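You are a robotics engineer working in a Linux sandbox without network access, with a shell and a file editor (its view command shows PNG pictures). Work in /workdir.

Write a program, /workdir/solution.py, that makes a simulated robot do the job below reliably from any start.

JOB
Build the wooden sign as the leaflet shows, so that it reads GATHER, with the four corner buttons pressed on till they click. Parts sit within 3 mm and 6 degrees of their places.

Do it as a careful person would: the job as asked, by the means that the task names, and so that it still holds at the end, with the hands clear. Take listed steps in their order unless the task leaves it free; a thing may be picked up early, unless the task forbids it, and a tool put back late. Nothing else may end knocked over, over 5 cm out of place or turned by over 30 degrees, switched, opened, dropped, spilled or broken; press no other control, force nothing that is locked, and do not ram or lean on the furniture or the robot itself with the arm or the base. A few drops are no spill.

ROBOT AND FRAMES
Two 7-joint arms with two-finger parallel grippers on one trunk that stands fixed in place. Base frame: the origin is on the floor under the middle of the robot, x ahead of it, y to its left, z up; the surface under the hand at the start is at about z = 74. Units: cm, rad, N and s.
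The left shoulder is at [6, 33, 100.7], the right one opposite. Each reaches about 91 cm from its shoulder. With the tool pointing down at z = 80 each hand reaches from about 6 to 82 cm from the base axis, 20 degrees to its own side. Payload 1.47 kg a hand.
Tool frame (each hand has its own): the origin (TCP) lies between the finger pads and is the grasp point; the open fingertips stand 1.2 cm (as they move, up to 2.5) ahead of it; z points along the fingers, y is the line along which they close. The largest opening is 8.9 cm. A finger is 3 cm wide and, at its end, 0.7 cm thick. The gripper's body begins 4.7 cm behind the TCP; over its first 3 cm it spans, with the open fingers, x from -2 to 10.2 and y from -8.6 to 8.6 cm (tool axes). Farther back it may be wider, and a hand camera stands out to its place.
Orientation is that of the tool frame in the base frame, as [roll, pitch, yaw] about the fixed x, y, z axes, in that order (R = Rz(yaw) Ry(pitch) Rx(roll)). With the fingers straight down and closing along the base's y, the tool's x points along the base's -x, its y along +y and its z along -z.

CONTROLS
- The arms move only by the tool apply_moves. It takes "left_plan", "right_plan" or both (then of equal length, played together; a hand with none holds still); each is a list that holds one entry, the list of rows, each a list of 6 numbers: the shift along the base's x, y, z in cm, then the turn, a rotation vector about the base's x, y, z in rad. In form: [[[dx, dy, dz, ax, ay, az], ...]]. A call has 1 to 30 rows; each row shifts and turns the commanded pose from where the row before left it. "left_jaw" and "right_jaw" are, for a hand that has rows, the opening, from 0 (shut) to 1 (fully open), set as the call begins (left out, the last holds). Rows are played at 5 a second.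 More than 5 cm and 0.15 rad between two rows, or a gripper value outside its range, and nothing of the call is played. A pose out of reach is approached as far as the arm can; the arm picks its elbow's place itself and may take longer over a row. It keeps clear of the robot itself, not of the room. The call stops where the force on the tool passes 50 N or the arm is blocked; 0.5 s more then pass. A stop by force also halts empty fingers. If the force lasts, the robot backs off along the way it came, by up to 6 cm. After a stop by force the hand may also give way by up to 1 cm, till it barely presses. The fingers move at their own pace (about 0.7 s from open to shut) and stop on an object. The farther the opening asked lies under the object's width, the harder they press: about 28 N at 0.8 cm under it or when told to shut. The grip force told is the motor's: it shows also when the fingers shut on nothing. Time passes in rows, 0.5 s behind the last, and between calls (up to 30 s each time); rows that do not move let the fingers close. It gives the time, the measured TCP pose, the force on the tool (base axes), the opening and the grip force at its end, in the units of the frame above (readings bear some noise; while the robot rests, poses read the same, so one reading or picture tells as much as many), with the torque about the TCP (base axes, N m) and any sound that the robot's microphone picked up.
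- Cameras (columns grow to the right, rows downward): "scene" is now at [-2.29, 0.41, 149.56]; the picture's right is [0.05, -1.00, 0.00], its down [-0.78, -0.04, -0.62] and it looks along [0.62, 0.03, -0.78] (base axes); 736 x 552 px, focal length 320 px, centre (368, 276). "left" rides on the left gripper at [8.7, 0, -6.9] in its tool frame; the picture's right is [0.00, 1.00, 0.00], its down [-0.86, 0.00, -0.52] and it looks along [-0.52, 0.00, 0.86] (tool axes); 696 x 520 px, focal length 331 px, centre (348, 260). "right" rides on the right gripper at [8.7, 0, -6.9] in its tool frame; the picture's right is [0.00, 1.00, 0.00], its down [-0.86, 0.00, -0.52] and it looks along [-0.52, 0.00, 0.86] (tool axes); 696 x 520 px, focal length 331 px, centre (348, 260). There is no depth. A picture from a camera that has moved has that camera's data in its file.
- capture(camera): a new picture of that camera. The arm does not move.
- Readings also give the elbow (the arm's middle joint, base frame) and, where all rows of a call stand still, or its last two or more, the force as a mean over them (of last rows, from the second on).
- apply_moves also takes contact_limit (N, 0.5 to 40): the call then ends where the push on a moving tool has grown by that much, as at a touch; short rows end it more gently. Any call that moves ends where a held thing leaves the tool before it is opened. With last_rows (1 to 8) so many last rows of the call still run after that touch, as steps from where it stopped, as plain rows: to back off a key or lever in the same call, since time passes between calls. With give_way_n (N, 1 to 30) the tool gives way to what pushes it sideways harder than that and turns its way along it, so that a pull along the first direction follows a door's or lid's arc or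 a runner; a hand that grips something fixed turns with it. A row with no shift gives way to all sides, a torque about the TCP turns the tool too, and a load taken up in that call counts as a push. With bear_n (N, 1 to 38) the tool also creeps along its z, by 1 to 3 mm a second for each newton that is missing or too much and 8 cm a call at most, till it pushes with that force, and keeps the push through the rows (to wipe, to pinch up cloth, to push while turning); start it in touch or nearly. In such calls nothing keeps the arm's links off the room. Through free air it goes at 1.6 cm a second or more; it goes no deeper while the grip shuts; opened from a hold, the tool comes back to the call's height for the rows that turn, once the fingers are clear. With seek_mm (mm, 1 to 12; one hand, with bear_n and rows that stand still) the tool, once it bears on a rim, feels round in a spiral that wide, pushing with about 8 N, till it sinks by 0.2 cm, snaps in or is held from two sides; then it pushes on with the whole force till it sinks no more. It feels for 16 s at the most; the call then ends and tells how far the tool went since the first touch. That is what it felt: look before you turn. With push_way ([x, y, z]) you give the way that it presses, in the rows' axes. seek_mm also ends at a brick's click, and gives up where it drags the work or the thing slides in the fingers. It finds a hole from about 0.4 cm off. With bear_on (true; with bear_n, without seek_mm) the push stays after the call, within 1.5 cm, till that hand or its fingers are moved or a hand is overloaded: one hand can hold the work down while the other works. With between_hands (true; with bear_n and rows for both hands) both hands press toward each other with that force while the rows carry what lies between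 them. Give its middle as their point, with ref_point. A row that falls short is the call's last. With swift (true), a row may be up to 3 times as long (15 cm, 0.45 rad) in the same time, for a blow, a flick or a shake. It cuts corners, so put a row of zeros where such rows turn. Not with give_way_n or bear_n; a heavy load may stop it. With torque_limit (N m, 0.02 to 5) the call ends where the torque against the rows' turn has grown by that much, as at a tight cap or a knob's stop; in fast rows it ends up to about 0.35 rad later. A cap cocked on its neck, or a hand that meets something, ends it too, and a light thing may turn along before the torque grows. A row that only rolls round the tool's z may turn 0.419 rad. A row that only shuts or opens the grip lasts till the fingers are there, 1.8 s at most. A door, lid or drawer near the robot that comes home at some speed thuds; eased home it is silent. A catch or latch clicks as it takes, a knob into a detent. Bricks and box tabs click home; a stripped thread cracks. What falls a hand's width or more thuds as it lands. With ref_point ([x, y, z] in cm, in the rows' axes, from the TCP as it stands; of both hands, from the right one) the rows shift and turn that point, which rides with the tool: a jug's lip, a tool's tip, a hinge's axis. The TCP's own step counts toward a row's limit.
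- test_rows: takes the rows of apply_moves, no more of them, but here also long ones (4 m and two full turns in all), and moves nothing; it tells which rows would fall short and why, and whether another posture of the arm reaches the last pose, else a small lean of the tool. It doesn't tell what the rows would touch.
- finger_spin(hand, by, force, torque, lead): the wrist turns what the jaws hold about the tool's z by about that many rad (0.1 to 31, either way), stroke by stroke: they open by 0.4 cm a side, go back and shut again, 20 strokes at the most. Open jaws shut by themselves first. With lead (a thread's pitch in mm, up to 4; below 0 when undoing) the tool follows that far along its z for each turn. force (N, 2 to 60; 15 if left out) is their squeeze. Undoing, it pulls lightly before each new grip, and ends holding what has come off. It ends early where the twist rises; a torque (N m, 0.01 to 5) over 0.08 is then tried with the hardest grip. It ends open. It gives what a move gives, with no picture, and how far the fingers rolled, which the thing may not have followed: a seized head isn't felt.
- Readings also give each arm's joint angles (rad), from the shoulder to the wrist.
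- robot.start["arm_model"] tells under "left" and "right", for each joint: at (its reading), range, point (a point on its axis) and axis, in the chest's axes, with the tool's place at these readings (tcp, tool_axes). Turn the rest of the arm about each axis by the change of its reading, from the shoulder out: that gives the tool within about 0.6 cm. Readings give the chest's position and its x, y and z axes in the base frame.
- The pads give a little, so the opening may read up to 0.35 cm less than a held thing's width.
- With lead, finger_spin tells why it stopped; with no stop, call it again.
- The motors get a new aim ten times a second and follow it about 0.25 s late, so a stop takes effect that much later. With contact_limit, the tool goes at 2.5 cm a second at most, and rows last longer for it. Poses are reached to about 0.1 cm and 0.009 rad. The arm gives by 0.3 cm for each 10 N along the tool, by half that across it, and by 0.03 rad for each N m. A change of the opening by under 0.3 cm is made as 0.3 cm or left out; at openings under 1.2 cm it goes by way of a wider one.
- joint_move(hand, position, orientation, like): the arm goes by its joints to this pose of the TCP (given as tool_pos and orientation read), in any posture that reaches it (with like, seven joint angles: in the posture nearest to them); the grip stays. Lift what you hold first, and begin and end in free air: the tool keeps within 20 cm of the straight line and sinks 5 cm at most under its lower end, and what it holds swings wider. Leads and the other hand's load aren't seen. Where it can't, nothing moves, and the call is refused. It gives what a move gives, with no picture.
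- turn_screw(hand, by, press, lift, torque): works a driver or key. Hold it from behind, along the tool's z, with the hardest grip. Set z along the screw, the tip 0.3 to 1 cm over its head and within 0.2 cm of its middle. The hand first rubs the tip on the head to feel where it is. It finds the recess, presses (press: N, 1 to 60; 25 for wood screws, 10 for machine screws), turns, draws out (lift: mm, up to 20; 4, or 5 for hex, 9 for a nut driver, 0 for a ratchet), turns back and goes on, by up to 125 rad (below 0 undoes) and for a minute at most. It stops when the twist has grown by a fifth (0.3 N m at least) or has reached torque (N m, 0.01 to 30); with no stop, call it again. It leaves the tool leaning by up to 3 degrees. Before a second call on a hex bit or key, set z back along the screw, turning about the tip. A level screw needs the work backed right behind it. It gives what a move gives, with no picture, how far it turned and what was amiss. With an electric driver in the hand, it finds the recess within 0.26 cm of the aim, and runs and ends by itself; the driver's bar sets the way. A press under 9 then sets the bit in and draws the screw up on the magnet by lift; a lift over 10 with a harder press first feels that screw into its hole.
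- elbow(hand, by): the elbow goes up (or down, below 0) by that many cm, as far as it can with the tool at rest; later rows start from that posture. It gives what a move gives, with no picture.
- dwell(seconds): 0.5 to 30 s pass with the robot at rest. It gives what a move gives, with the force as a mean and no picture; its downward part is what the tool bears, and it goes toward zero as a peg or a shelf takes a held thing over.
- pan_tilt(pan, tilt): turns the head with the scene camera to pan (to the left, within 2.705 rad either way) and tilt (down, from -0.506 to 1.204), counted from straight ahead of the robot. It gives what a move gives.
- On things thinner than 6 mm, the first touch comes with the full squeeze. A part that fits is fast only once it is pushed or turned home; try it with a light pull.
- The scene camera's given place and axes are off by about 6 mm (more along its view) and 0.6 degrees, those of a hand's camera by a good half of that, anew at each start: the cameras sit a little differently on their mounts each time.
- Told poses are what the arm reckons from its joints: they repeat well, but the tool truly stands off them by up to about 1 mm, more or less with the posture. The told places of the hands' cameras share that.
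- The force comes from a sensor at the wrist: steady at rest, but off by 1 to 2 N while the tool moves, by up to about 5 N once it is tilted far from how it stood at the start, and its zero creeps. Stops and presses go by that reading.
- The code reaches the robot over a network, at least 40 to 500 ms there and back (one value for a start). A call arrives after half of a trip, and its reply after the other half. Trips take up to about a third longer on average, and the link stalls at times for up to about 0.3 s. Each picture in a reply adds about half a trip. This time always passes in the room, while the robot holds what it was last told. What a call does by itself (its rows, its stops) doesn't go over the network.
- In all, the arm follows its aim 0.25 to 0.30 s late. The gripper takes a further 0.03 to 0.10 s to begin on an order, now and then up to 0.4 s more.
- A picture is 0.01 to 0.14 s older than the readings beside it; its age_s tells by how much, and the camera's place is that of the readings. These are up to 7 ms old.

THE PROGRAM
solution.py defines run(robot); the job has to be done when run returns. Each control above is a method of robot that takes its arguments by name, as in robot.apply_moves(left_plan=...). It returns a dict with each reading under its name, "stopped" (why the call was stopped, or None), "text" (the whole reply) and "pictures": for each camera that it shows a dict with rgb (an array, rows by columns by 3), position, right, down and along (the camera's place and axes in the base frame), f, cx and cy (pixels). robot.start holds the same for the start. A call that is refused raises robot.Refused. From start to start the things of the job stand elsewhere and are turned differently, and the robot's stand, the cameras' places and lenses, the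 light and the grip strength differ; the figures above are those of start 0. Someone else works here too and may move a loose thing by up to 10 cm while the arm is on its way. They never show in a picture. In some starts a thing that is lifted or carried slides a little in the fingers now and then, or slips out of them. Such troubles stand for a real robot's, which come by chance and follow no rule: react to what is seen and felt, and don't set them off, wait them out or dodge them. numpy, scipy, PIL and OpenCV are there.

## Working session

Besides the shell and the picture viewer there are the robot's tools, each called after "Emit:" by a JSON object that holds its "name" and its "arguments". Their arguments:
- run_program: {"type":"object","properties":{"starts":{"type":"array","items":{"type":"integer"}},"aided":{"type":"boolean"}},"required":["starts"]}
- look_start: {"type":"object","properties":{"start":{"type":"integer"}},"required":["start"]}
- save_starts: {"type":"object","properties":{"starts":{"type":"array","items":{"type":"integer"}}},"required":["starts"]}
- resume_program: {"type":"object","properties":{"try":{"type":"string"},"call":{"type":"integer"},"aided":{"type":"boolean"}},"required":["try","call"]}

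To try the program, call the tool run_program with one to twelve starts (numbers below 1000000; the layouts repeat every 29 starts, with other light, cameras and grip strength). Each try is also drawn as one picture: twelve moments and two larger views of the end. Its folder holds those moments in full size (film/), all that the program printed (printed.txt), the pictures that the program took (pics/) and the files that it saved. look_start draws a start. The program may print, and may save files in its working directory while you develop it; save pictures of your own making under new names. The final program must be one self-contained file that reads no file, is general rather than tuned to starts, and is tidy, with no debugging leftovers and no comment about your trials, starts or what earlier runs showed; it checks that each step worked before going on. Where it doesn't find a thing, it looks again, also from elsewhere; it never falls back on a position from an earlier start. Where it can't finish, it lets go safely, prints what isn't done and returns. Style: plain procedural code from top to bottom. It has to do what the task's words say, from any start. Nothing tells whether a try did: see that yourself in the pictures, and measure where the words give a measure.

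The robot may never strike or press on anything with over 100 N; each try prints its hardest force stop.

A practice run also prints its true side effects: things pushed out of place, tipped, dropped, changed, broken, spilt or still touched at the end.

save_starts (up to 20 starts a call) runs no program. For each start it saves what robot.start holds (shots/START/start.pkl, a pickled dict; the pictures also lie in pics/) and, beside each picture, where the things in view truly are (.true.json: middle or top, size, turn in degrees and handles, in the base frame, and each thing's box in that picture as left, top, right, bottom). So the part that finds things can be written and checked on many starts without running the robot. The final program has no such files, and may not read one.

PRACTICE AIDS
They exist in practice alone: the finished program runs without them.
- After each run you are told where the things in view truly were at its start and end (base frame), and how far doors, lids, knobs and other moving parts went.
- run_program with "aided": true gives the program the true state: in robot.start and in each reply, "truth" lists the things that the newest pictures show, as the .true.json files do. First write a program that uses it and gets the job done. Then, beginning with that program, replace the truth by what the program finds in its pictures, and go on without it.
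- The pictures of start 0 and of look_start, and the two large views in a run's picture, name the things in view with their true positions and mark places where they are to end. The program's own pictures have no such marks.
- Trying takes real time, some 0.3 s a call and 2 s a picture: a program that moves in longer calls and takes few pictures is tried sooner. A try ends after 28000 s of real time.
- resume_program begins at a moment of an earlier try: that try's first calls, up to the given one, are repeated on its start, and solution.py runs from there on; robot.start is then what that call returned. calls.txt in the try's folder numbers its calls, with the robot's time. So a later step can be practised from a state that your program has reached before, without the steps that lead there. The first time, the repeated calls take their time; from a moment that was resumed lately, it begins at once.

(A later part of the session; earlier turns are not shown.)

Emit:
{"name": "run_program", "arguments": {"starts": [108,125,123,109,122,202,167,114]}}

```text
start 108: the program ran to its end; ended at 2142 s after 1086 calls; force stops 0; side effects: none; picture: runs/029_start108/film.png
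truly, at the start (base frame, cm): sign backer middle [67.9, 1.7, 76.2], turned -91.0 degrees; teal slat middle [61.9, 22.3, 74.5], turned 1.0 degrees; long frame rail middle [47.0, 1.4, 74.8], turned -91.0 degrees; short frame rail middle [69.7, -18.2, 74.8], turned -86.0 degrees; teal slat middle [65.9, 46.4, 74.5], turned -15.0 degrees; long frame rail middle [53.6, -3.5, 74.8], turned -95.0 degrees; short frame rail middle [79.4, -25.2, 74.8], turned 71.0 degrees; red letter middle [77.8, -33.9, 74.8], turned 14.0 degrees; orange letter middle [46.4, -20.8, 74.8], turned -21.0 degrees; yellow letter middle [63.8, -51.6, 74.8], turned -81.0 degrees; green letter middle [67.5, -35.6, 74.8], turned -29.0 degrees; blue letter middle [54.6, -37.6, 74.8], turned 98.0 degrees; purple letter middle [48.3, -28.1, 74.8], turned -75.0 degrees; white slat middle [64.9, 33.0, 74.8], turned -4.0 degrees; gold corner button middle [61.1, -39.8, 74.8], turned -28.0 degrees; gold corner button middle [53.2, -44.6, 74.8], turned 132.0 degrees
truly, at the end (base frame, cm): sign backer middle [49.6, 0.4, 76.2], turned -89.0 degrees; teal slat middle [54.6, 0.5, 75.4], turned 91.0 degrees; long frame rail middle [43.0, 0.3, 76.7], turned -89.0 degrees; short frame rail middle [49.3, 15.4, 76.7], turned -89.0 degrees; teal slat middle [44.5, 0.3, 75.4], turned -89.0 degrees; long frame rail middle [56.1, 0.5, 76.7], turned -89.0 degrees; short frame rail middle [49.9, -14.6, 76.7], turned 91.0 degrees; red letter middle [49.4, 11.8, 76.7], turned -89.0 degrees; orange letter middle [49.5, 7.2, 76.7], turned -89.0 degrees; yellow letter middle [49.6, 2.7, 76.7], turned -89.0 degrees; green letter middle [49.7, -1.9, 76.7], turned -89.0 degrees; blue letter middle [49.8, -6.5, 76.7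], turned -89.0 degrees; purple letter middle [49.8, -11.2, 76.7], turned -88.0 degrees; white slat middle [49.6, 0.4, 75.7], turned -89.0 degrees; gold corner button middle [55.8, 15.5, 78.4], turned 142.0 degrees; gold corner button middle [56.3, -14.5, 78.4], turned 122.0 degrees
The sign is built and reads GATHER.
PICK FAILED long rail 3.24 [0.543, 0.469, 0.168, 1.963, -0.117, 0.719, -0.763]
TIDY long rail loose
  SLIP ['teal slat'] [54.82, 7.02, 82.93]
  TRAVEL SHORT left [54.456  2.328 82.958] [ 0.364  4.692 -0.028] [ 0.002  0.003 -0.366] [0.513, 0.44, -0.026,
  put_on teal slat False
TIDY teal slat held
  SLIP ['G'] [77.64, -33.97, 83.26]
PICK FAILED G 1.2 [-0.01, 0.829, -0.028, 1.29, 0.129, 0.787, -0.367]
TIDY G held
  SLIP ['A'] [47.71, -8.33, 83.03]
placed 17 pics 317 cpu 219

start 125: the program ran to its end; ended at 2446 s after 1162 calls; force stops 0; side effects: none; picture: runs/029_start125/film.png
truly, at the start (base frame, cm): sign backer middle [76.8, 11.3, 76.2], turned -91.0 degrees; teal slat middle [69.5, 33.6, 74.5], turned 5.0 degrees; long frame rail middle [49.8, 2.8, 74.8], turned -88.0 degrees; short frame rail middle [71.6, -9.3, 74.8], turned -91.0 degrees; teal slat middle [60.7, 59.3, 74.5], turned -36.0 degrees; long frame rail middle [57.0, 10.6, 74.8], turned -98.0 degrees; short frame rail middle [83.0, -20.3, 74.8], turned -162.0 degrees; red letter middle [59.2, -19.5, 74.8], turned -34.0 degrees; orange letter middle [57.3, -11.3, 74.8], turned 169.0 degrees; yellow letter middle [67.4, -15.7, 74.8], turned -93.0 degrees; green letter middle [68.9, -27.3, 74.8], turned -82.0 degrees; blue letter middle [77.4, -34.9, 74.8], turned 59.0 degrees; purple letter middle [54.2, -34.8, 74.8], turned -72.0 degrees; white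 slat middle [64.7, 43.7, 74.8], turned -180.0 degrees; gold corner button middle [58.1, -25.8, 74.8], turned -18.0 degrees; gold corner button middle [45.4, -4.8, 74.8], turned -92.0 degrees
truly, at the end (base frame, cm): sign backer middle [56.6, 3.9, 76.2], turned -80.0 degrees; teal slat middle [61.5, 4.9, 75.4], turned 100.0 degrees; long frame rail middle [50.1, 2.8, 76.7], turned 100.0 degrees; short frame rail middle [53.8, 18.7, 76.7], turned -80.0 degrees; teal slat middle [51.6, 3.0, 75.4], turned -80.0 degrees; long frame rail middle [63.0, 5.1, 76.7], turned 100.0 degrees; short frame rail middle [59.2, -10.8, 76.7], turned -80.0 degrees; red letter middle [54.5, 15.2, 76.7], turned -80.0 degrees; orange letter middle [55.3, 10.7, 76.7], turned -80.0 degrees; yellow letter middle [56.2, 6.1, 76.7], turned -80.0 degrees; green letter middle [56.9, 1.6, 76.7], turned -80.0 degrees; blue letter middle [57.8, -2.9, 76.7], turned -80.0 degrees; purple letter middle [58.7, -7.4, 76.7], turned -80.0 degrees; white slat middle [56.6, 3.9, 75.7], turned -80.0 degrees; gold corner button middle [47.5, 17.5, 78.4], turned -44.0 degrees; gold corner button middle [60.2, 19.9, 78.4], turned -173.0 degrees
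The sign is built and reads GATHER.
  SLIP ['long rail'] [49.81, 2.8, 82.44]
PICK FAILED long rail 0.0 [0.515, 0.494, 0.192, 1.813, -0.117, 0.848, -0.838]
TIDY long rail held
  SLIP ['teal slat'] [55.99, 19.06, 82.82]
  TRAVEL SHORT left [56.006  7.018 82.791] [-0.016 12.042  0.029] [-0.005 -0.004  2.614] [0.038, 0.351, 0.248,
  put_on teal slat False
TIDY teal slat held
  SINK FAILED teal slat
  SINK FAILED teal slat
  SINK FAILED teal slat
placed 17 pics 363 cpu 184

start 123: the program ran to its end; ended at 1573 s after 822 calls; force stops 0; side effects: none; picture: runs/029_start123/film.png
truly, at the start (base frame, cm): sign backer middle [68.7, 7.6, 76.2], turned -101.0 degrees; teal slat middle [57.9, 29.8, 74.5], turned 0.0 degrees; long frame rail middle [45.8, 9.0, 74.8], turned -94.0 degrees; short frame rail middle [72.6, -14.4, 74.8], turned 73.0 degrees; teal slat middle [66.6, 49.9, 74.5], turned 17.0 degrees; long frame rail middle [53.1, 9.6, 74.8], turned -83.0 degrees; short frame rail middle [67.3, -21.9, 74.8], turned -90.0 degrees; red letter middle [48.2, -24.4, 74.8], turned -109.0 degrees; orange letter middle [55.0, -18.5, 74.8], turned 84.0 degrees; yellow letter middle [58.0, -27.8, 74.8], turned 155.0 degrees; green letter middle [50.8, -47.7, 74.8], turned 106.0 degrees; blue letter middle [75.4, -29.9, 74.8], turned -76.0 degrees; purple letter middle [48.8, -12.1, 74.8], turned -93.0 degrees; white slat middle [59.2, 37.6, 74.8], turned 4.0 degrees; gold corner button middle [61.4, -37.3, 74.8], turned -79.0 degrees; gold corner button middle [65.9, -30.8, 74.8], turned 153.0 degrees
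truly, at the end (base frame, cm): sign backer middle [60.1, -2.3, 76.2], turned -80.0 degrees; teal slat middle [65.1, -1.5, 75.4], turned 100.0 degrees; long frame rail middle [66.6, -1.2, 76.7], turned 100.0 degrees; short frame rail middle [57.6, 12.4, 76.7], turned 100.0 degrees; teal slat middle [55.2, -3.1, 75.4], turned -80.0 degrees; long frame rail middle [53.7, -3.4, 76.7], turned -80.0 degrees; short frame rail middle [62.7, -17.1, 76.7], turned -80.0 degrees; red letter middle [58.2, 9.0, 76.7], turned -80.0 degrees; orange letter middle [59.0, 4.4, 76.7], turned -80.0 degrees; yellow letter middle [59.8, -0.1, 76.7], turned -80.0 degrees; green letter middle [60.6, -4.6, 76.7], turned -80.0 degrees; blue letter middle [61.4, -9.2, 76.7], turned -80.0 degrees; purple letter middle [62.1, -13.7, 76.7], turned -80.0 degrees; white slat middle [60.2, -2.4, 75.7], turned -80.0 degrees; gold corner button middle [64.0, 13.6, 78.4], turned 17.0 degrees; gold corner button middle [51.2, 11.4, 78.4], turned 154.0 degrees
The sign is built and reads GATHER.
  put_on long rail False
TIDY long rail held
placed 17 pics 237 cpu 99

start 109: the program ran to its end; ended at 1416 s after 789 calls; force stops 0; side effects: none; picture: runs/029_start109/film.png
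truly, at the start (base frame, cm): sign backer middle [64.8, 11.5, 76.2], turned -93.0 degrees; teal slat middle [58.4, 33.9, 74.5], turned -1.0 degrees; long frame rail middle [45.6, 8.8, 74.8], turned -88.0 degrees; short frame rail middle [78.3, -12.7, 74.8], turned 172.0 degrees; teal slat middle [62.0, 58.4, 74.5], turned 146.0 degrees; long frame rail middle [52.6, 10.3, 74.8], turned -86.0 degrees; short frame rail middle [59.1, -16.3, 74.8], turned -98.0 degrees; red letter middle [44.2, -22.3, 74.8], turned 2.0 degrees; orange letter middle [45.5, -15.5, 74.8], turned -87.0 degrees; yellow letter middle [52.2, -29.5, 74.8], turned 107.0 degrees; green letter middle [87.8, -35.0, 74.8], turned 180.0 degrees; blue letter middle [63.8, -36.4, 74.8], turned -131.0 degrees; purple letter middle [71.4, -14.8, 74.8], turned 55.0 degrees; white slat middle [62.0, 41.4, 74.8], turned 0.0 degrees; gold corner button middle [82.2, 15.1, 74.8], turned -70.0 degrees; gold corner button middle [70.9, -23.3, 74.8], turned 130.0 degrees
truly, at the end (base frame, cm): sign backer middle [49.2, 5.9, 76.2], turned -90.0 degrees; teal slat middle [54.2, 5.9, 75.4], turned 90.0 degrees; long frame rail middle [42.6, 6.0, 76.7], turned -90.0 degrees; short frame rail middle [49.1, -9.0, 76.7], turned 90.0 degrees; teal slat middle [44.2, 5.9, 75.4], turned -90.0 degrees; long frame rail middle [55.7, 5.9, 76.7], turned -90.0 degrees; short frame rail middle [49.2, 21.0, 76.7], turned -90.0 degrees; red letter middle [49.2, 17.5, 76.7], turned -90.0 degrees; orange letter middle [49.2, 12.8, 76.7], turned -90.0 degrees; yellow letter middle [49.2, 8.2, 76.7], turned -90.0 degrees; green letter middle [49.2, 3.7, 76.7], turned -90.0 degrees; blue letter middle [49.2, -0.9, 76.7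], turned -90.0 degrees; purple letter middle [49.2, -5.6, 76.7], turned -90.0 degrees; white slat middle [49.2, 6.0, 75.7], turned -90.0 degrees; gold corner button middle [55.7, -9.1, 78.4], turned -166.0 degrees; gold corner button middle [55.7, 20.9, 78.4], turned -143.0 degrees
The sign is built and reads GATHER.
  SLIP ['white slat'] [62.0, 41.42, 83.0]
PICK FAILED white slat 0.0 [-0.033, 0.476, -0.131, 1.817, 0.082, 0.848, -0.215]
TIDY white slat held
placed 17 pics 231 cpu 100

start 122: the program ran to its end; ended at 1329 s after 825 calls; force stops 0; side effects: none; picture: runs/029_start122/film.png
truly, at the start (base frame, cm): sign backer middle [66.3, 7.3, 76.2], turned -80.0 degrees; teal slat middle [58.5, 28.8, 74.5], turned 1.0 degrees; long frame rail middle [44.4, 6.9, 74.8], turned -95.0 degrees; short frame rail middle [88.0, -26.0, 74.8], turned 172.0 degrees; teal slat middle [69.0, 50.4, 74.5], turned -4.0 degrees; long frame rail middle [50.4, 6.3, 74.8], turned -86.0 degrees; short frame rail middle [71.1, -15.1, 74.8], turned -79.0 degrees; red letter middle [49.9, -17.3, 74.8], turned 133.0 degrees; orange letter middle [45.1, -45.4, 74.8], turned -166.0 degrees; yellow letter middle [77.6, -28.2, 74.8], turned 99.0 degrees; green letter middle [56.7, -44.3, 74.8], turned 62.0 degrees; blue letter middle [44.2, -26.0, 74.8], turned 108.0 degrees; purple letter middle [62.6, -31.0, 74.8], turned -11.0 degrees; white slat middle [64.8, 37.1, 74.8], turned 177.0 degrees; gold corner button middle [70.7, -38.2, 74.8], turned -1.0 degrees; gold corner button middle [53.7, -30.8, 74.8], turned 97.0 degrees
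truly, at the end (base frame, cm): sign backer middle [56.2, -8.1, 76.2], turned -89.0 degrees; teal slat middle [51.2, -8.2, 75.4], turned -89.0 degrees; long frame rail middle [62.7, -8.0, 76.7], turned 91.0 degrees; short frame rail middle [56.4, -23.1, 76.7], turned 91.0 degrees; teal slat middle [61.2, -8.0, 75.4], turned 91.0 degrees; long frame rail middle [49.7, -8.2, 76.7], turned 91.0 degrees; short frame rail middle [56.0, 6.9, 76.7], turned -89.0 degrees; red letter middle [56.0, 3.3, 76.7], turned -89.0 degrees; orange letter middle [56.2, -1.2, 76.7], turned -89.0 degrees; yellow letter middle [56.2, -5.8, 76.7], turned -89.0 degrees; green letter middle [56.3, -10.4, 76.7], turned -89.0 degrees; blue letter middle [56.4, -15.0, 76.7], turned -89.0 degrees; purple letter middle [56.4, -19.7, 76.7], turned -89.0 degrees; white slat middle [56.2, -8.1, 75.7], turned -89.0 degrees; gold corner button middle [62.9, -23.0, 78.4], turned -1.0 degrees; gold corner button middle [62.5, 7.0, 78.4], turned 135.0 degrees
The sign is built and reads GATHER.

placed 17 pics 227 cpu 81

start 202: the program ran to its end; ended at 1200 s after 779 calls; force stops 0; side effects: none; picture: runs/029_start202/film.png
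truly, at the start (base frame, cm): sign backer middle [68.8, 1.1, 76.2], turned -87.0 degrees; teal slat middle [62.0, 24.0, 74.5], turned 6.0 degrees; long frame rail middle [52.7, 1.4, 74.8], turned -91.0 degrees; short frame rail middle [70.1, -20.6, 74.8], turned -84.0 degrees; teal slat middle [69.6, 49.2, 74.5], turned 4.0 degrees; long frame rail middle [57.5, -0.9, 74.8], turned -92.0 degrees; short frame rail middle [72.0, -26.0, 74.8], turned -90.0 degrees; red letter middle [68.6, -47.5, 74.8], turned 9.0 degrees; orange letter middle [57.8, -26.4, 74.8], turned 42.0 degrees; yellow letter middle [88.1, -32.2, 74.8], turned -40.0 degrees; green letter middle [52.2, -36.6, 74.8], turned -101.0 degrees; blue letter middle [68.7, -33.2, 74.8], turned 75.0 degrees; purple letter middle [51.2, -44.7, 74.8], turned -50.0 degrees; white slat middle [76.3, 35.2, 74.8], turned 1.0 degrees; gold corner button middle [58.7, -35.8, 74.8], turned -76.0 degrees; gold corner button middle [69.3, -41.0, 74.8], turned 178.0 degrees
truly, at the end (base frame, cm): sign backer middle [54.0, -2.5, 76.2], turned -90.0 degrees; teal slat middle [59.0, -2.6, 75.4], turned 90.0 degrees; long frame rail middle [60.5, -2.5, 76.7], turned -90.0 degrees; short frame rail middle [54.0, -17.5, 76.7], turned -90.0 degrees; teal slat middle [49.0, -2.5, 75.4], turned -90.0 degrees; long frame rail middle [47.4, -2.5, 76.7], turned -90.0 degrees; short frame rail middle [54.0, 12.5, 76.7], turned -90.0 degrees; red letter middle [54.0, 8.9, 76.7], turned -90.0 degrees; orange letter middle [54.0, 4.3, 76.7], turned -90.0 degrees; yellow letter middle [54.0, -0.3, 76.7], turned -90.0 degrees; green letter middle [54.0, -4.9, 76.7], turned -90.0 degrees; blue letter middle [54.0, -9.4, 76.7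], turned -90.0 degrees; purple letter middle [54.0, -14.1, 76.7], turned -90.0 degrees; white slat middle [54.0, -2.6, 75.7], turned -90.0 degrees; gold corner button middle [60.5, 12.5, 78.4], turned -17.0 degrees; gold corner button middle [47.5, 12.5, 78.4], turned 139.0 degrees
The sign is built and reads GATHER.

placed 17 pics 230 cpu 79

start 167: the program ran to its end; ended at 3580 s after 1715 calls; force stops 0; side effects: none; picture: runs/029_start167/film.png
truly, at the start (base frame, cm): sign backer middle [64.8, 11.5, 76.2], turned -93.0 degrees; teal slat middle [58.4, 33.9, 74.5], turned -1.0 degrees; long frame rail middle [45.6, 8.8, 74.8], turned -88.0 degrees; short frame rail middle [78.3, -12.7, 74.8], turned 172.0 degrees; teal slat middle [62.0, 58.4, 74.5], turned 146.0 degrees; long frame rail middle [52.6, 10.3, 74.8], turned -86.0 degrees; short frame rail middle [59.1, -16.3, 74.8], turned -98.0 degrees; red letter middle [44.2, -22.3, 74.8], turned 2.0 degrees; orange letter middle [45.5, -15.5, 74.8], turned -87.0 degrees; yellow letter middle [52.2, -29.5, 74.8], turned 107.0 degrees; green letter middle [87.8, -35.0, 74.8], turned 180.0 degrees; blue letter middle [63.8, -36.4, 74.8], turned -131.0 degrees; purple letter middle [71.4, -14.8, 74.8], turned 55.0 degrees; white slat middle [62.0, 41.4, 74.8], turned 0.0 degrees; gold corner button middle [82.2, 15.1, 74.8], turned -70.0 degrees; gold corner button middle [70.9, -23.3, 74.8], turned 130.0 degrees
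truly, at the end (base frame, cm): sign backer middle [49.2, 5.7, 76.2], turned -89.0 degrees; teal slat middle [54.2, 5.7, 75.4], turned 91.0 degrees; long frame rail middle [42.7, 5.6, 76.7], turned -89.0 degrees; short frame rail middle [80.7, -13.4, 75.0], turned -6.0 degrees; teal slat middle [44.2, 5.6, 75.4], turned -89.0 degrees; long frame rail middle [55.7, 5.8, 76.7], turned -89.0 degrees; short frame rail middle [49.0, 20.6, 76.7], turned -89.0 degrees; red letter middle [44.2, -22.3, 74.8], turned 2.0 degrees; orange letter middle [45.5, -15.5, 74.8], turned -87.0 degrees; yellow letter middle [52.2, -29.5, 74.8], turned 107.0 degrees; green letter middle [87.8, -35.0, 74.8], turned 180.0 degrees; blue letter middle [63.8, -36.4, 74.8], turned -131.0 degrees; purple letter middle [71.4, -14.8, 74.8], turned 55.0 degrees; white slat middle [49.2, 5.6, 75.7], turned -89.0 degrees; gold corner button middle [82.2, 15.1, 74.8], turned -70.0 degrees; gold corner button middle [70.9, -23.3, 74.8], turned 130.0 degrees
Not done: short rail, button, button, button, button, G, A, T, H, E, R
  SLIP ['teal slat'] [60.5, 33.91, 82.4]
PICK FAILED teal slat 1.36 [0.026, 0.422, -0.047, 1.92, 0.033, 0.796, -0.052]
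TIDY teal slat held
  put_on teal slat False
TIDY teal slat held
  SLIP ['teal slat'] [56.14, 13.02, 82.79]
  put_down teal slat False
  SLIP ['short rail'] [78.18, -13.41, 83.58]
PICK FAILED short rail 0.0 [0.138, 1.093, -0.112, 0.887, 0.876, 1.152, -1.716]
TIDY short rail held
placed 6 pics 634 cpu 781

start 114: the program ran to its end; ended at 1763 s after 883 calls; force stops 0; side effects: none; picture: runs/029_start114/film.png
truly, at the start (base frame, cm): sign backer middle [71.0, 6.7, 76.2], turned -93.0 degrees; teal slat middle [64.9, 28.5, 74.5], turned 176.0 degrees; long frame rail middle [48.3, 7.2, 74.8], turned -85.0 degrees; short frame rail middle [82.6, -2.5, 74.8], turned 177.0 degrees; teal slat middle [70.1, 54.4, 74.5], turned -155.0 degrees; long frame rail middle [54.8, 5.5, 74.8], turned -86.0 degrees; short frame rail middle [92.7, -32.1, 74.8], turned -163.0 degrees; red letter middle [62.7, -33.1, 74.8], turned -27.0 degrees; orange letter middle [54.8, -15.2, 74.8], turned 125.0 degrees; yellow letter middle [73.9, -34.9, 74.8], turned 115.0 degrees; green letter middle [63.8, -41.0, 74.8], turned 103.0 degrees; blue letter middle [78.8, -27.2, 74.8], turned -73.0 degrees; purple letter middle [54.8, -34.0, 74.8], turned -90.0 degrees; white slat middle [70.2, 40.6, 74.8], turned -177.0 degrees; gold corner button middle [48.7, -35.4, 74.8], turned 169.0 degrees; gold corner button middle [47.5, -40.7, 74.8], turned -134.0 degrees
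truly, at the end (base frame, cm): sign backer middle [55.3, -8.2, 76.2], turned -90.0 degrees; teal slat middle [60.3, -8.2, 75.4], turned 90.0 degrees; long frame rail middle [48.7, -8.2, 76.7], turned -90.0 degrees; short frame rail middle [55.3, -23.3, 76.7], turned -90.0 degrees; teal slat middle [50.3, -8.2, 75.4], turned -90.0 degrees; long frame rail middle [61.8, -8.2, 76.7], turned -90.0 degrees; short frame rail middle [55.2, 6.7, 76.7], turned -90.0 degrees; red letter middle [55.3, 3.2, 76.7], turned -90.0 degrees; orange letter middle [55.3, -1.4, 76.7], turned -90.0 degrees; yellow letter middle [55.3, -6.0, 76.7], turned -90.0 degrees; green letter middle [55.3, -10.5, 76.7], turned -90.0 degrees; blue letter middle [55.3, -15.1, 76.7], turned -90.0 degrees; purple letter middle [55.3, -19.8, 76.7], turned -89.0 degrees; white slat middle [55.3, -8.3, 75.7], turned -90.0 degrees; gold corner button middle [48.8, -23.2, 78.4], turned 147.0 degrees; gold corner button middle [61.8, -23.2, 78.4], turned -168.0 degrees
The sign is built and reads GATHER.
  put_down short rail False
TIDY short rail loose
placed 17 pics 246 cpu 97
```

```bash
cd /workdir; grep -n -A70 "SLIP \['short rail'\]" runs/029_start167/dbg.txt | cut -c1-230; grep -c NUDGE runs/029_start167/dbg.txt; grep -E "NUDGE|RIGHTING|EXAMINED short" runs/029_start167/dbg.txt | tail -12 | cut -c1-230
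```

```text
157:  931 #506   SLIP ['short rail'] [78.18, -13.41, 83.58]
158-  931 #506   play right 5 [0.  0.  6.2 0.  0.  0. ] {} z 83.58 F [-0.7, -0.3, -0.1] T [0.04, -0.1, -0.09] w 0.0 stopped in row 7 (right hand): the held thing left the tool; the commanded 
159-  931 #506 PICK FAILED short rail 0.0 [0.138, 1.093, -0.112, 0.887, 0.876, 1.152, -1.716]
160-  931 #506 TIDY short rail held
161-  967 #531   home_in short rail v [160, 156, 159] 0.15 [ 80.883 -13.087   1.44 ]
162-  967 #531   home_in short rail v [160, 156, 159] 0.13 [ 80.706 -12.504   1.479]
163-  967 #531   home_in short rail v [160, 156, 159] 0.15 [ 80.519 -15.045   1.489]
164-  967 #531   home_in short rail v [160, 156, 159] 0.02 [ 80.895 -10.491   1.479]
165-  967 #531   home_in short rail v [159, 158, 160] 0.26 [ 68.67  -49.889  -0.007]
166-  967 #531   home_in short rail v [160, 159, 156] 0.01 [ 80.329 -16.619   1.477]
167-  967 #531   search short rail False [ 78.281 -12.742   1.438]
168-  992 #541   home_in short rail v [162, 165, 164] 0.29 [ 80.895 -13.404   1.482]
169-  992 #541   home_in short rail v [163, 164, 162] 0.08 [ 80.8   -12.414   1.432]
170-  992 #541   home_in short rail v [162, 163, 164] 0.09 [ 80.698 -15.234   1.481]
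171-  992 #541   home_in short rail v [163, 164, 165] 0.00 [ 81.12  -10.653   1.48 ]
172-  992 #541   home_in short rail v [162, 163, 165] 0.00 [ 80.571 -16.472   1.48 ]
173-  992 #541   home_in short rail v [165, 163, 162] 0.06 [102.853   0.617   1.55 ]
174-  992 #541   search short rail False [ 78.281 -12.742   1.438]
175-  992 #541   EXAMINED short rail astray v [162, 163, 164, 165] mid [ 80.71  -13.39   74.925] up [ 0.996 -0.091  0.01 ] agree 0.83 []
176-  992 #541   NO RIGHTING PLAN short rail
177-  992 #541 NUDGE short rail [ 79.914 -13.317   1.436] None
178- 1034 #561   home_in short rail v [172, 168, 171] 0.12 [ 80.897 -13.179   1.441]
179- 1034 #561   home_in short rail v [172, 168, 171] 0.22 [ 80.927 -12.626   1.444]
180- 1034 #561   home_in short rail v [172, 168, 171] 0.09 [ 80.519 -15.029   1.483]
181- 1034 #561   home_in short rail v [171, 170, 172] 0.29 [ 68.759 -49.851   0.002]
182- 1034 #561   home_in short rail v [172, 168, 171] 0.03 [ 80.913 -10.538   1.479]
183- 1034 #561   home_in short rail v [171, 170, 172] 0.14 [ 70.915 -49.845   0.008]
184- 1034 #561   search short rail False [ 79.914 -13.317   1.436]
185- 1059 #571   home_in short rail v [174, 177, 176] 0.36 [ 80.94  -13.414   1.492]
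186- 1059 #571   home_in short rail v [176, 177, 174] 0.06 [ 81.083 -11.681   1.485]
187- 1059 #571   home_in short rail v [174, 176, 177] 0.11 [ 80.456 -15.458   1.478]
188- 1059 #571   home_in short rail v [176, 177, 174] 0.03 [ 81.186 -10.546   1.488]
189- 1059 #571   home_in short rail v [174, 177, 176] 0.01 [ 80.594 -16.601   1.514]
190- 1059 #571   home_in short rail v [176, 177, 174] 0.01 [81.119 -8.183  1.477]
191- 1059 #571   search short rail False [ 79.914 -13.317   1.436]
192- 1059 #571   EXAMINED short rail astray v [174, 175, 176, 177] mid [ 80.7   -13.387  74.951] up [ 0.996 -0.092  0.006] agree 0.77 []
193- 1059 #571   NO RIGHTING PLAN short rail
194- 1059 #571 NUDGE short rail [ 79.904 -13.313  -1.798] None
195- 1099 #591   home_in short rail v [184, 180, 183] 0.12 [ 80.891 -13.065   1.44 ]
196- 1099 #591   home_in short rail v [184, 180, 183] 0.16 [ 80.696 -12.561   1.481]
197- 1099 #591   home_in short rail v [184, 180, 183] 0.10 [ 80.477 -15.019   1.479]
198- 1099 #591   home_in short rail v [183, 182, 184] 0.22 [ 68.69  -49.859   0.001]
199- 1099 #591   home_in short rail v [183, 182, 184] 0.24 [ 70.318 -49.871  -0.001]
200- 1099 #591   home_in short rail v [183, 182, 184] 0.20 [ 66.402 -49.86    0.003]
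201- 1099 #591   search short rail False [ 79.904 -13.313  -1.798]
202- 1124 #601   home_in short rail v [188, 189, 186] 0.34 [ 80.919 -13.423   1.489]
203- 1124 #601   home_in short rail v [186, 188, 189] 0.11 [ 80.723 -15.522   1.482]
204- 1124 #601   home_in short rail v [188, 189, 186] 0.12 [ 81.021 -11.688   1.446]
205- 1124 #601   home_in short rail v [188, 189, 186] 0.02 [81.238 -9.733  1.487]
206- 1124 #601   home_in short rail v [186, 189, 188] 0.02 [ 80.615 -16.189   1.511]
207- 1124 #601   home_in short rail v [188, 189, 186] 0.01 [81.813 -7.591  1.374]
208- 1124 #601   search short rail False [ 79.904 -13.313  -1.798]
209- 1124 #601   EXAMINED short rail astray v [186, 187, 188, 189] mid [ 80.68  -13.389  74.967] up [ 0.996 -0.092  0.005] agree 0.74 []
210- 1124 #601   NO RIGHTING PLAN short rail
211- 1124 #601 NUDGE short rail [ 79.884 -13.315  -1.805] None
212- 1165 #621   home_in short rail v [196, 192, 195] 0.12 [ 80.875 -13.089   1.443]
213- 1165 #621   home_in short rail v [196, 192, 195] 0.09 [ 80.714 -12.489   1.48 ]
214- 1165 #621   home_in short rail v [196, 192, 195] 0.08 [ 80.482 -15.048   1.479]
215- 1165 #621   home_in short rail v [195, 194, 196] 0.28 [ 68.7   -49.879  -0.002]
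216- 1165 #621   home_in short rail v [196, 192, 195] 0.03 [ 80.899 -10.523   1.479]
217- 1165 #621   home_in short rail v [195, 194, 196] 0.25 [ 67.93  -49.862   0.001]
218- 1165 #621   search short rail False [ 79.884 -13.315  -1.805]
219- 1190 #631   home_in short rail v [198, 200, 201] 0.35 [ 80.956 -13.409   1.492]
220- 1190 #631   home_in short rail v [200, 201, 198] 0.07 [ 81.088 -11.643   1.483]
221- 1190 #631   home_in short rail v [198, 200, 201] 0.11 [ 80.717 -15.496   1.506]
222- 1190 #631   home_in short rail v [200, 201, 198] 0.02 [ 81.188 -10.557   1.485]
223- 1190 #631   home_in short rail v [198, 201, 200] 0.01 [ 80.649 -16.404   1.513]
224- 1190 #631   home_in short rail v [200, 201, 198] 0.01 [81.209 -8.28   1.461]
225- 1190 #631   search short rail False [ 79.884 -13.315  -1.805]
226- 1190 #631   EXAMINED short rail astray v [198, 199, 200, 201] mid [ 80.707 -13.39   74.962] up [ 0.996 -0.092  0.008] agree 0.75 []
227- 1190 #631   NO RIGHTING PLAN short rail
39
 3295 #1591   NO RIGHTING PLAN short rail
 3295 #1591 NUDGE short rail [ 79.913 -13.31    1.31 ] None
 3362 #1621   EXAMINED short rail astray v [594, 595, 596, 597] mid [ 80.699 -13.386  74.959] up [ 0.996 -0.093  0.008] agree 0.75 []
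 3362 #1621   NO RIGHTING PLAN short rail
 3362 #1621 NUDGE short rail [ 79.903 -13.311  -1.824] None
 3429 #1651   EXAMINED short rail astray v [606, 607, 608, 609] mid [ 80.699 -13.384  74.957] up [ 0.996 -0.092  0.007] agree 0.76 []
 3429 #1651   NO RIGHTING PLAN short rail
 3429 #1651 NUDGE short rail [ 79.903 -13.31   -1.777] None
 3495 #1681   EXAMINED short rail astray v [618, 619, 620, 621] mid [ 80.699 -13.391  74.937] up [ 0.996 -0.092  0.007] agree 0.79 []
 3495 #1681   NO RIGHTING PLAN short rail
 3495 #1681 NUDGE short rail [ 79.903 -13.317  -1.844] None
 3562 #1711   EXAMINED short rail astray v [630, 631, 632, 633] mid [ 80.701 -13.389  74.958] up [ 0.996 -0.092  0.007] agree 0.75 []
```

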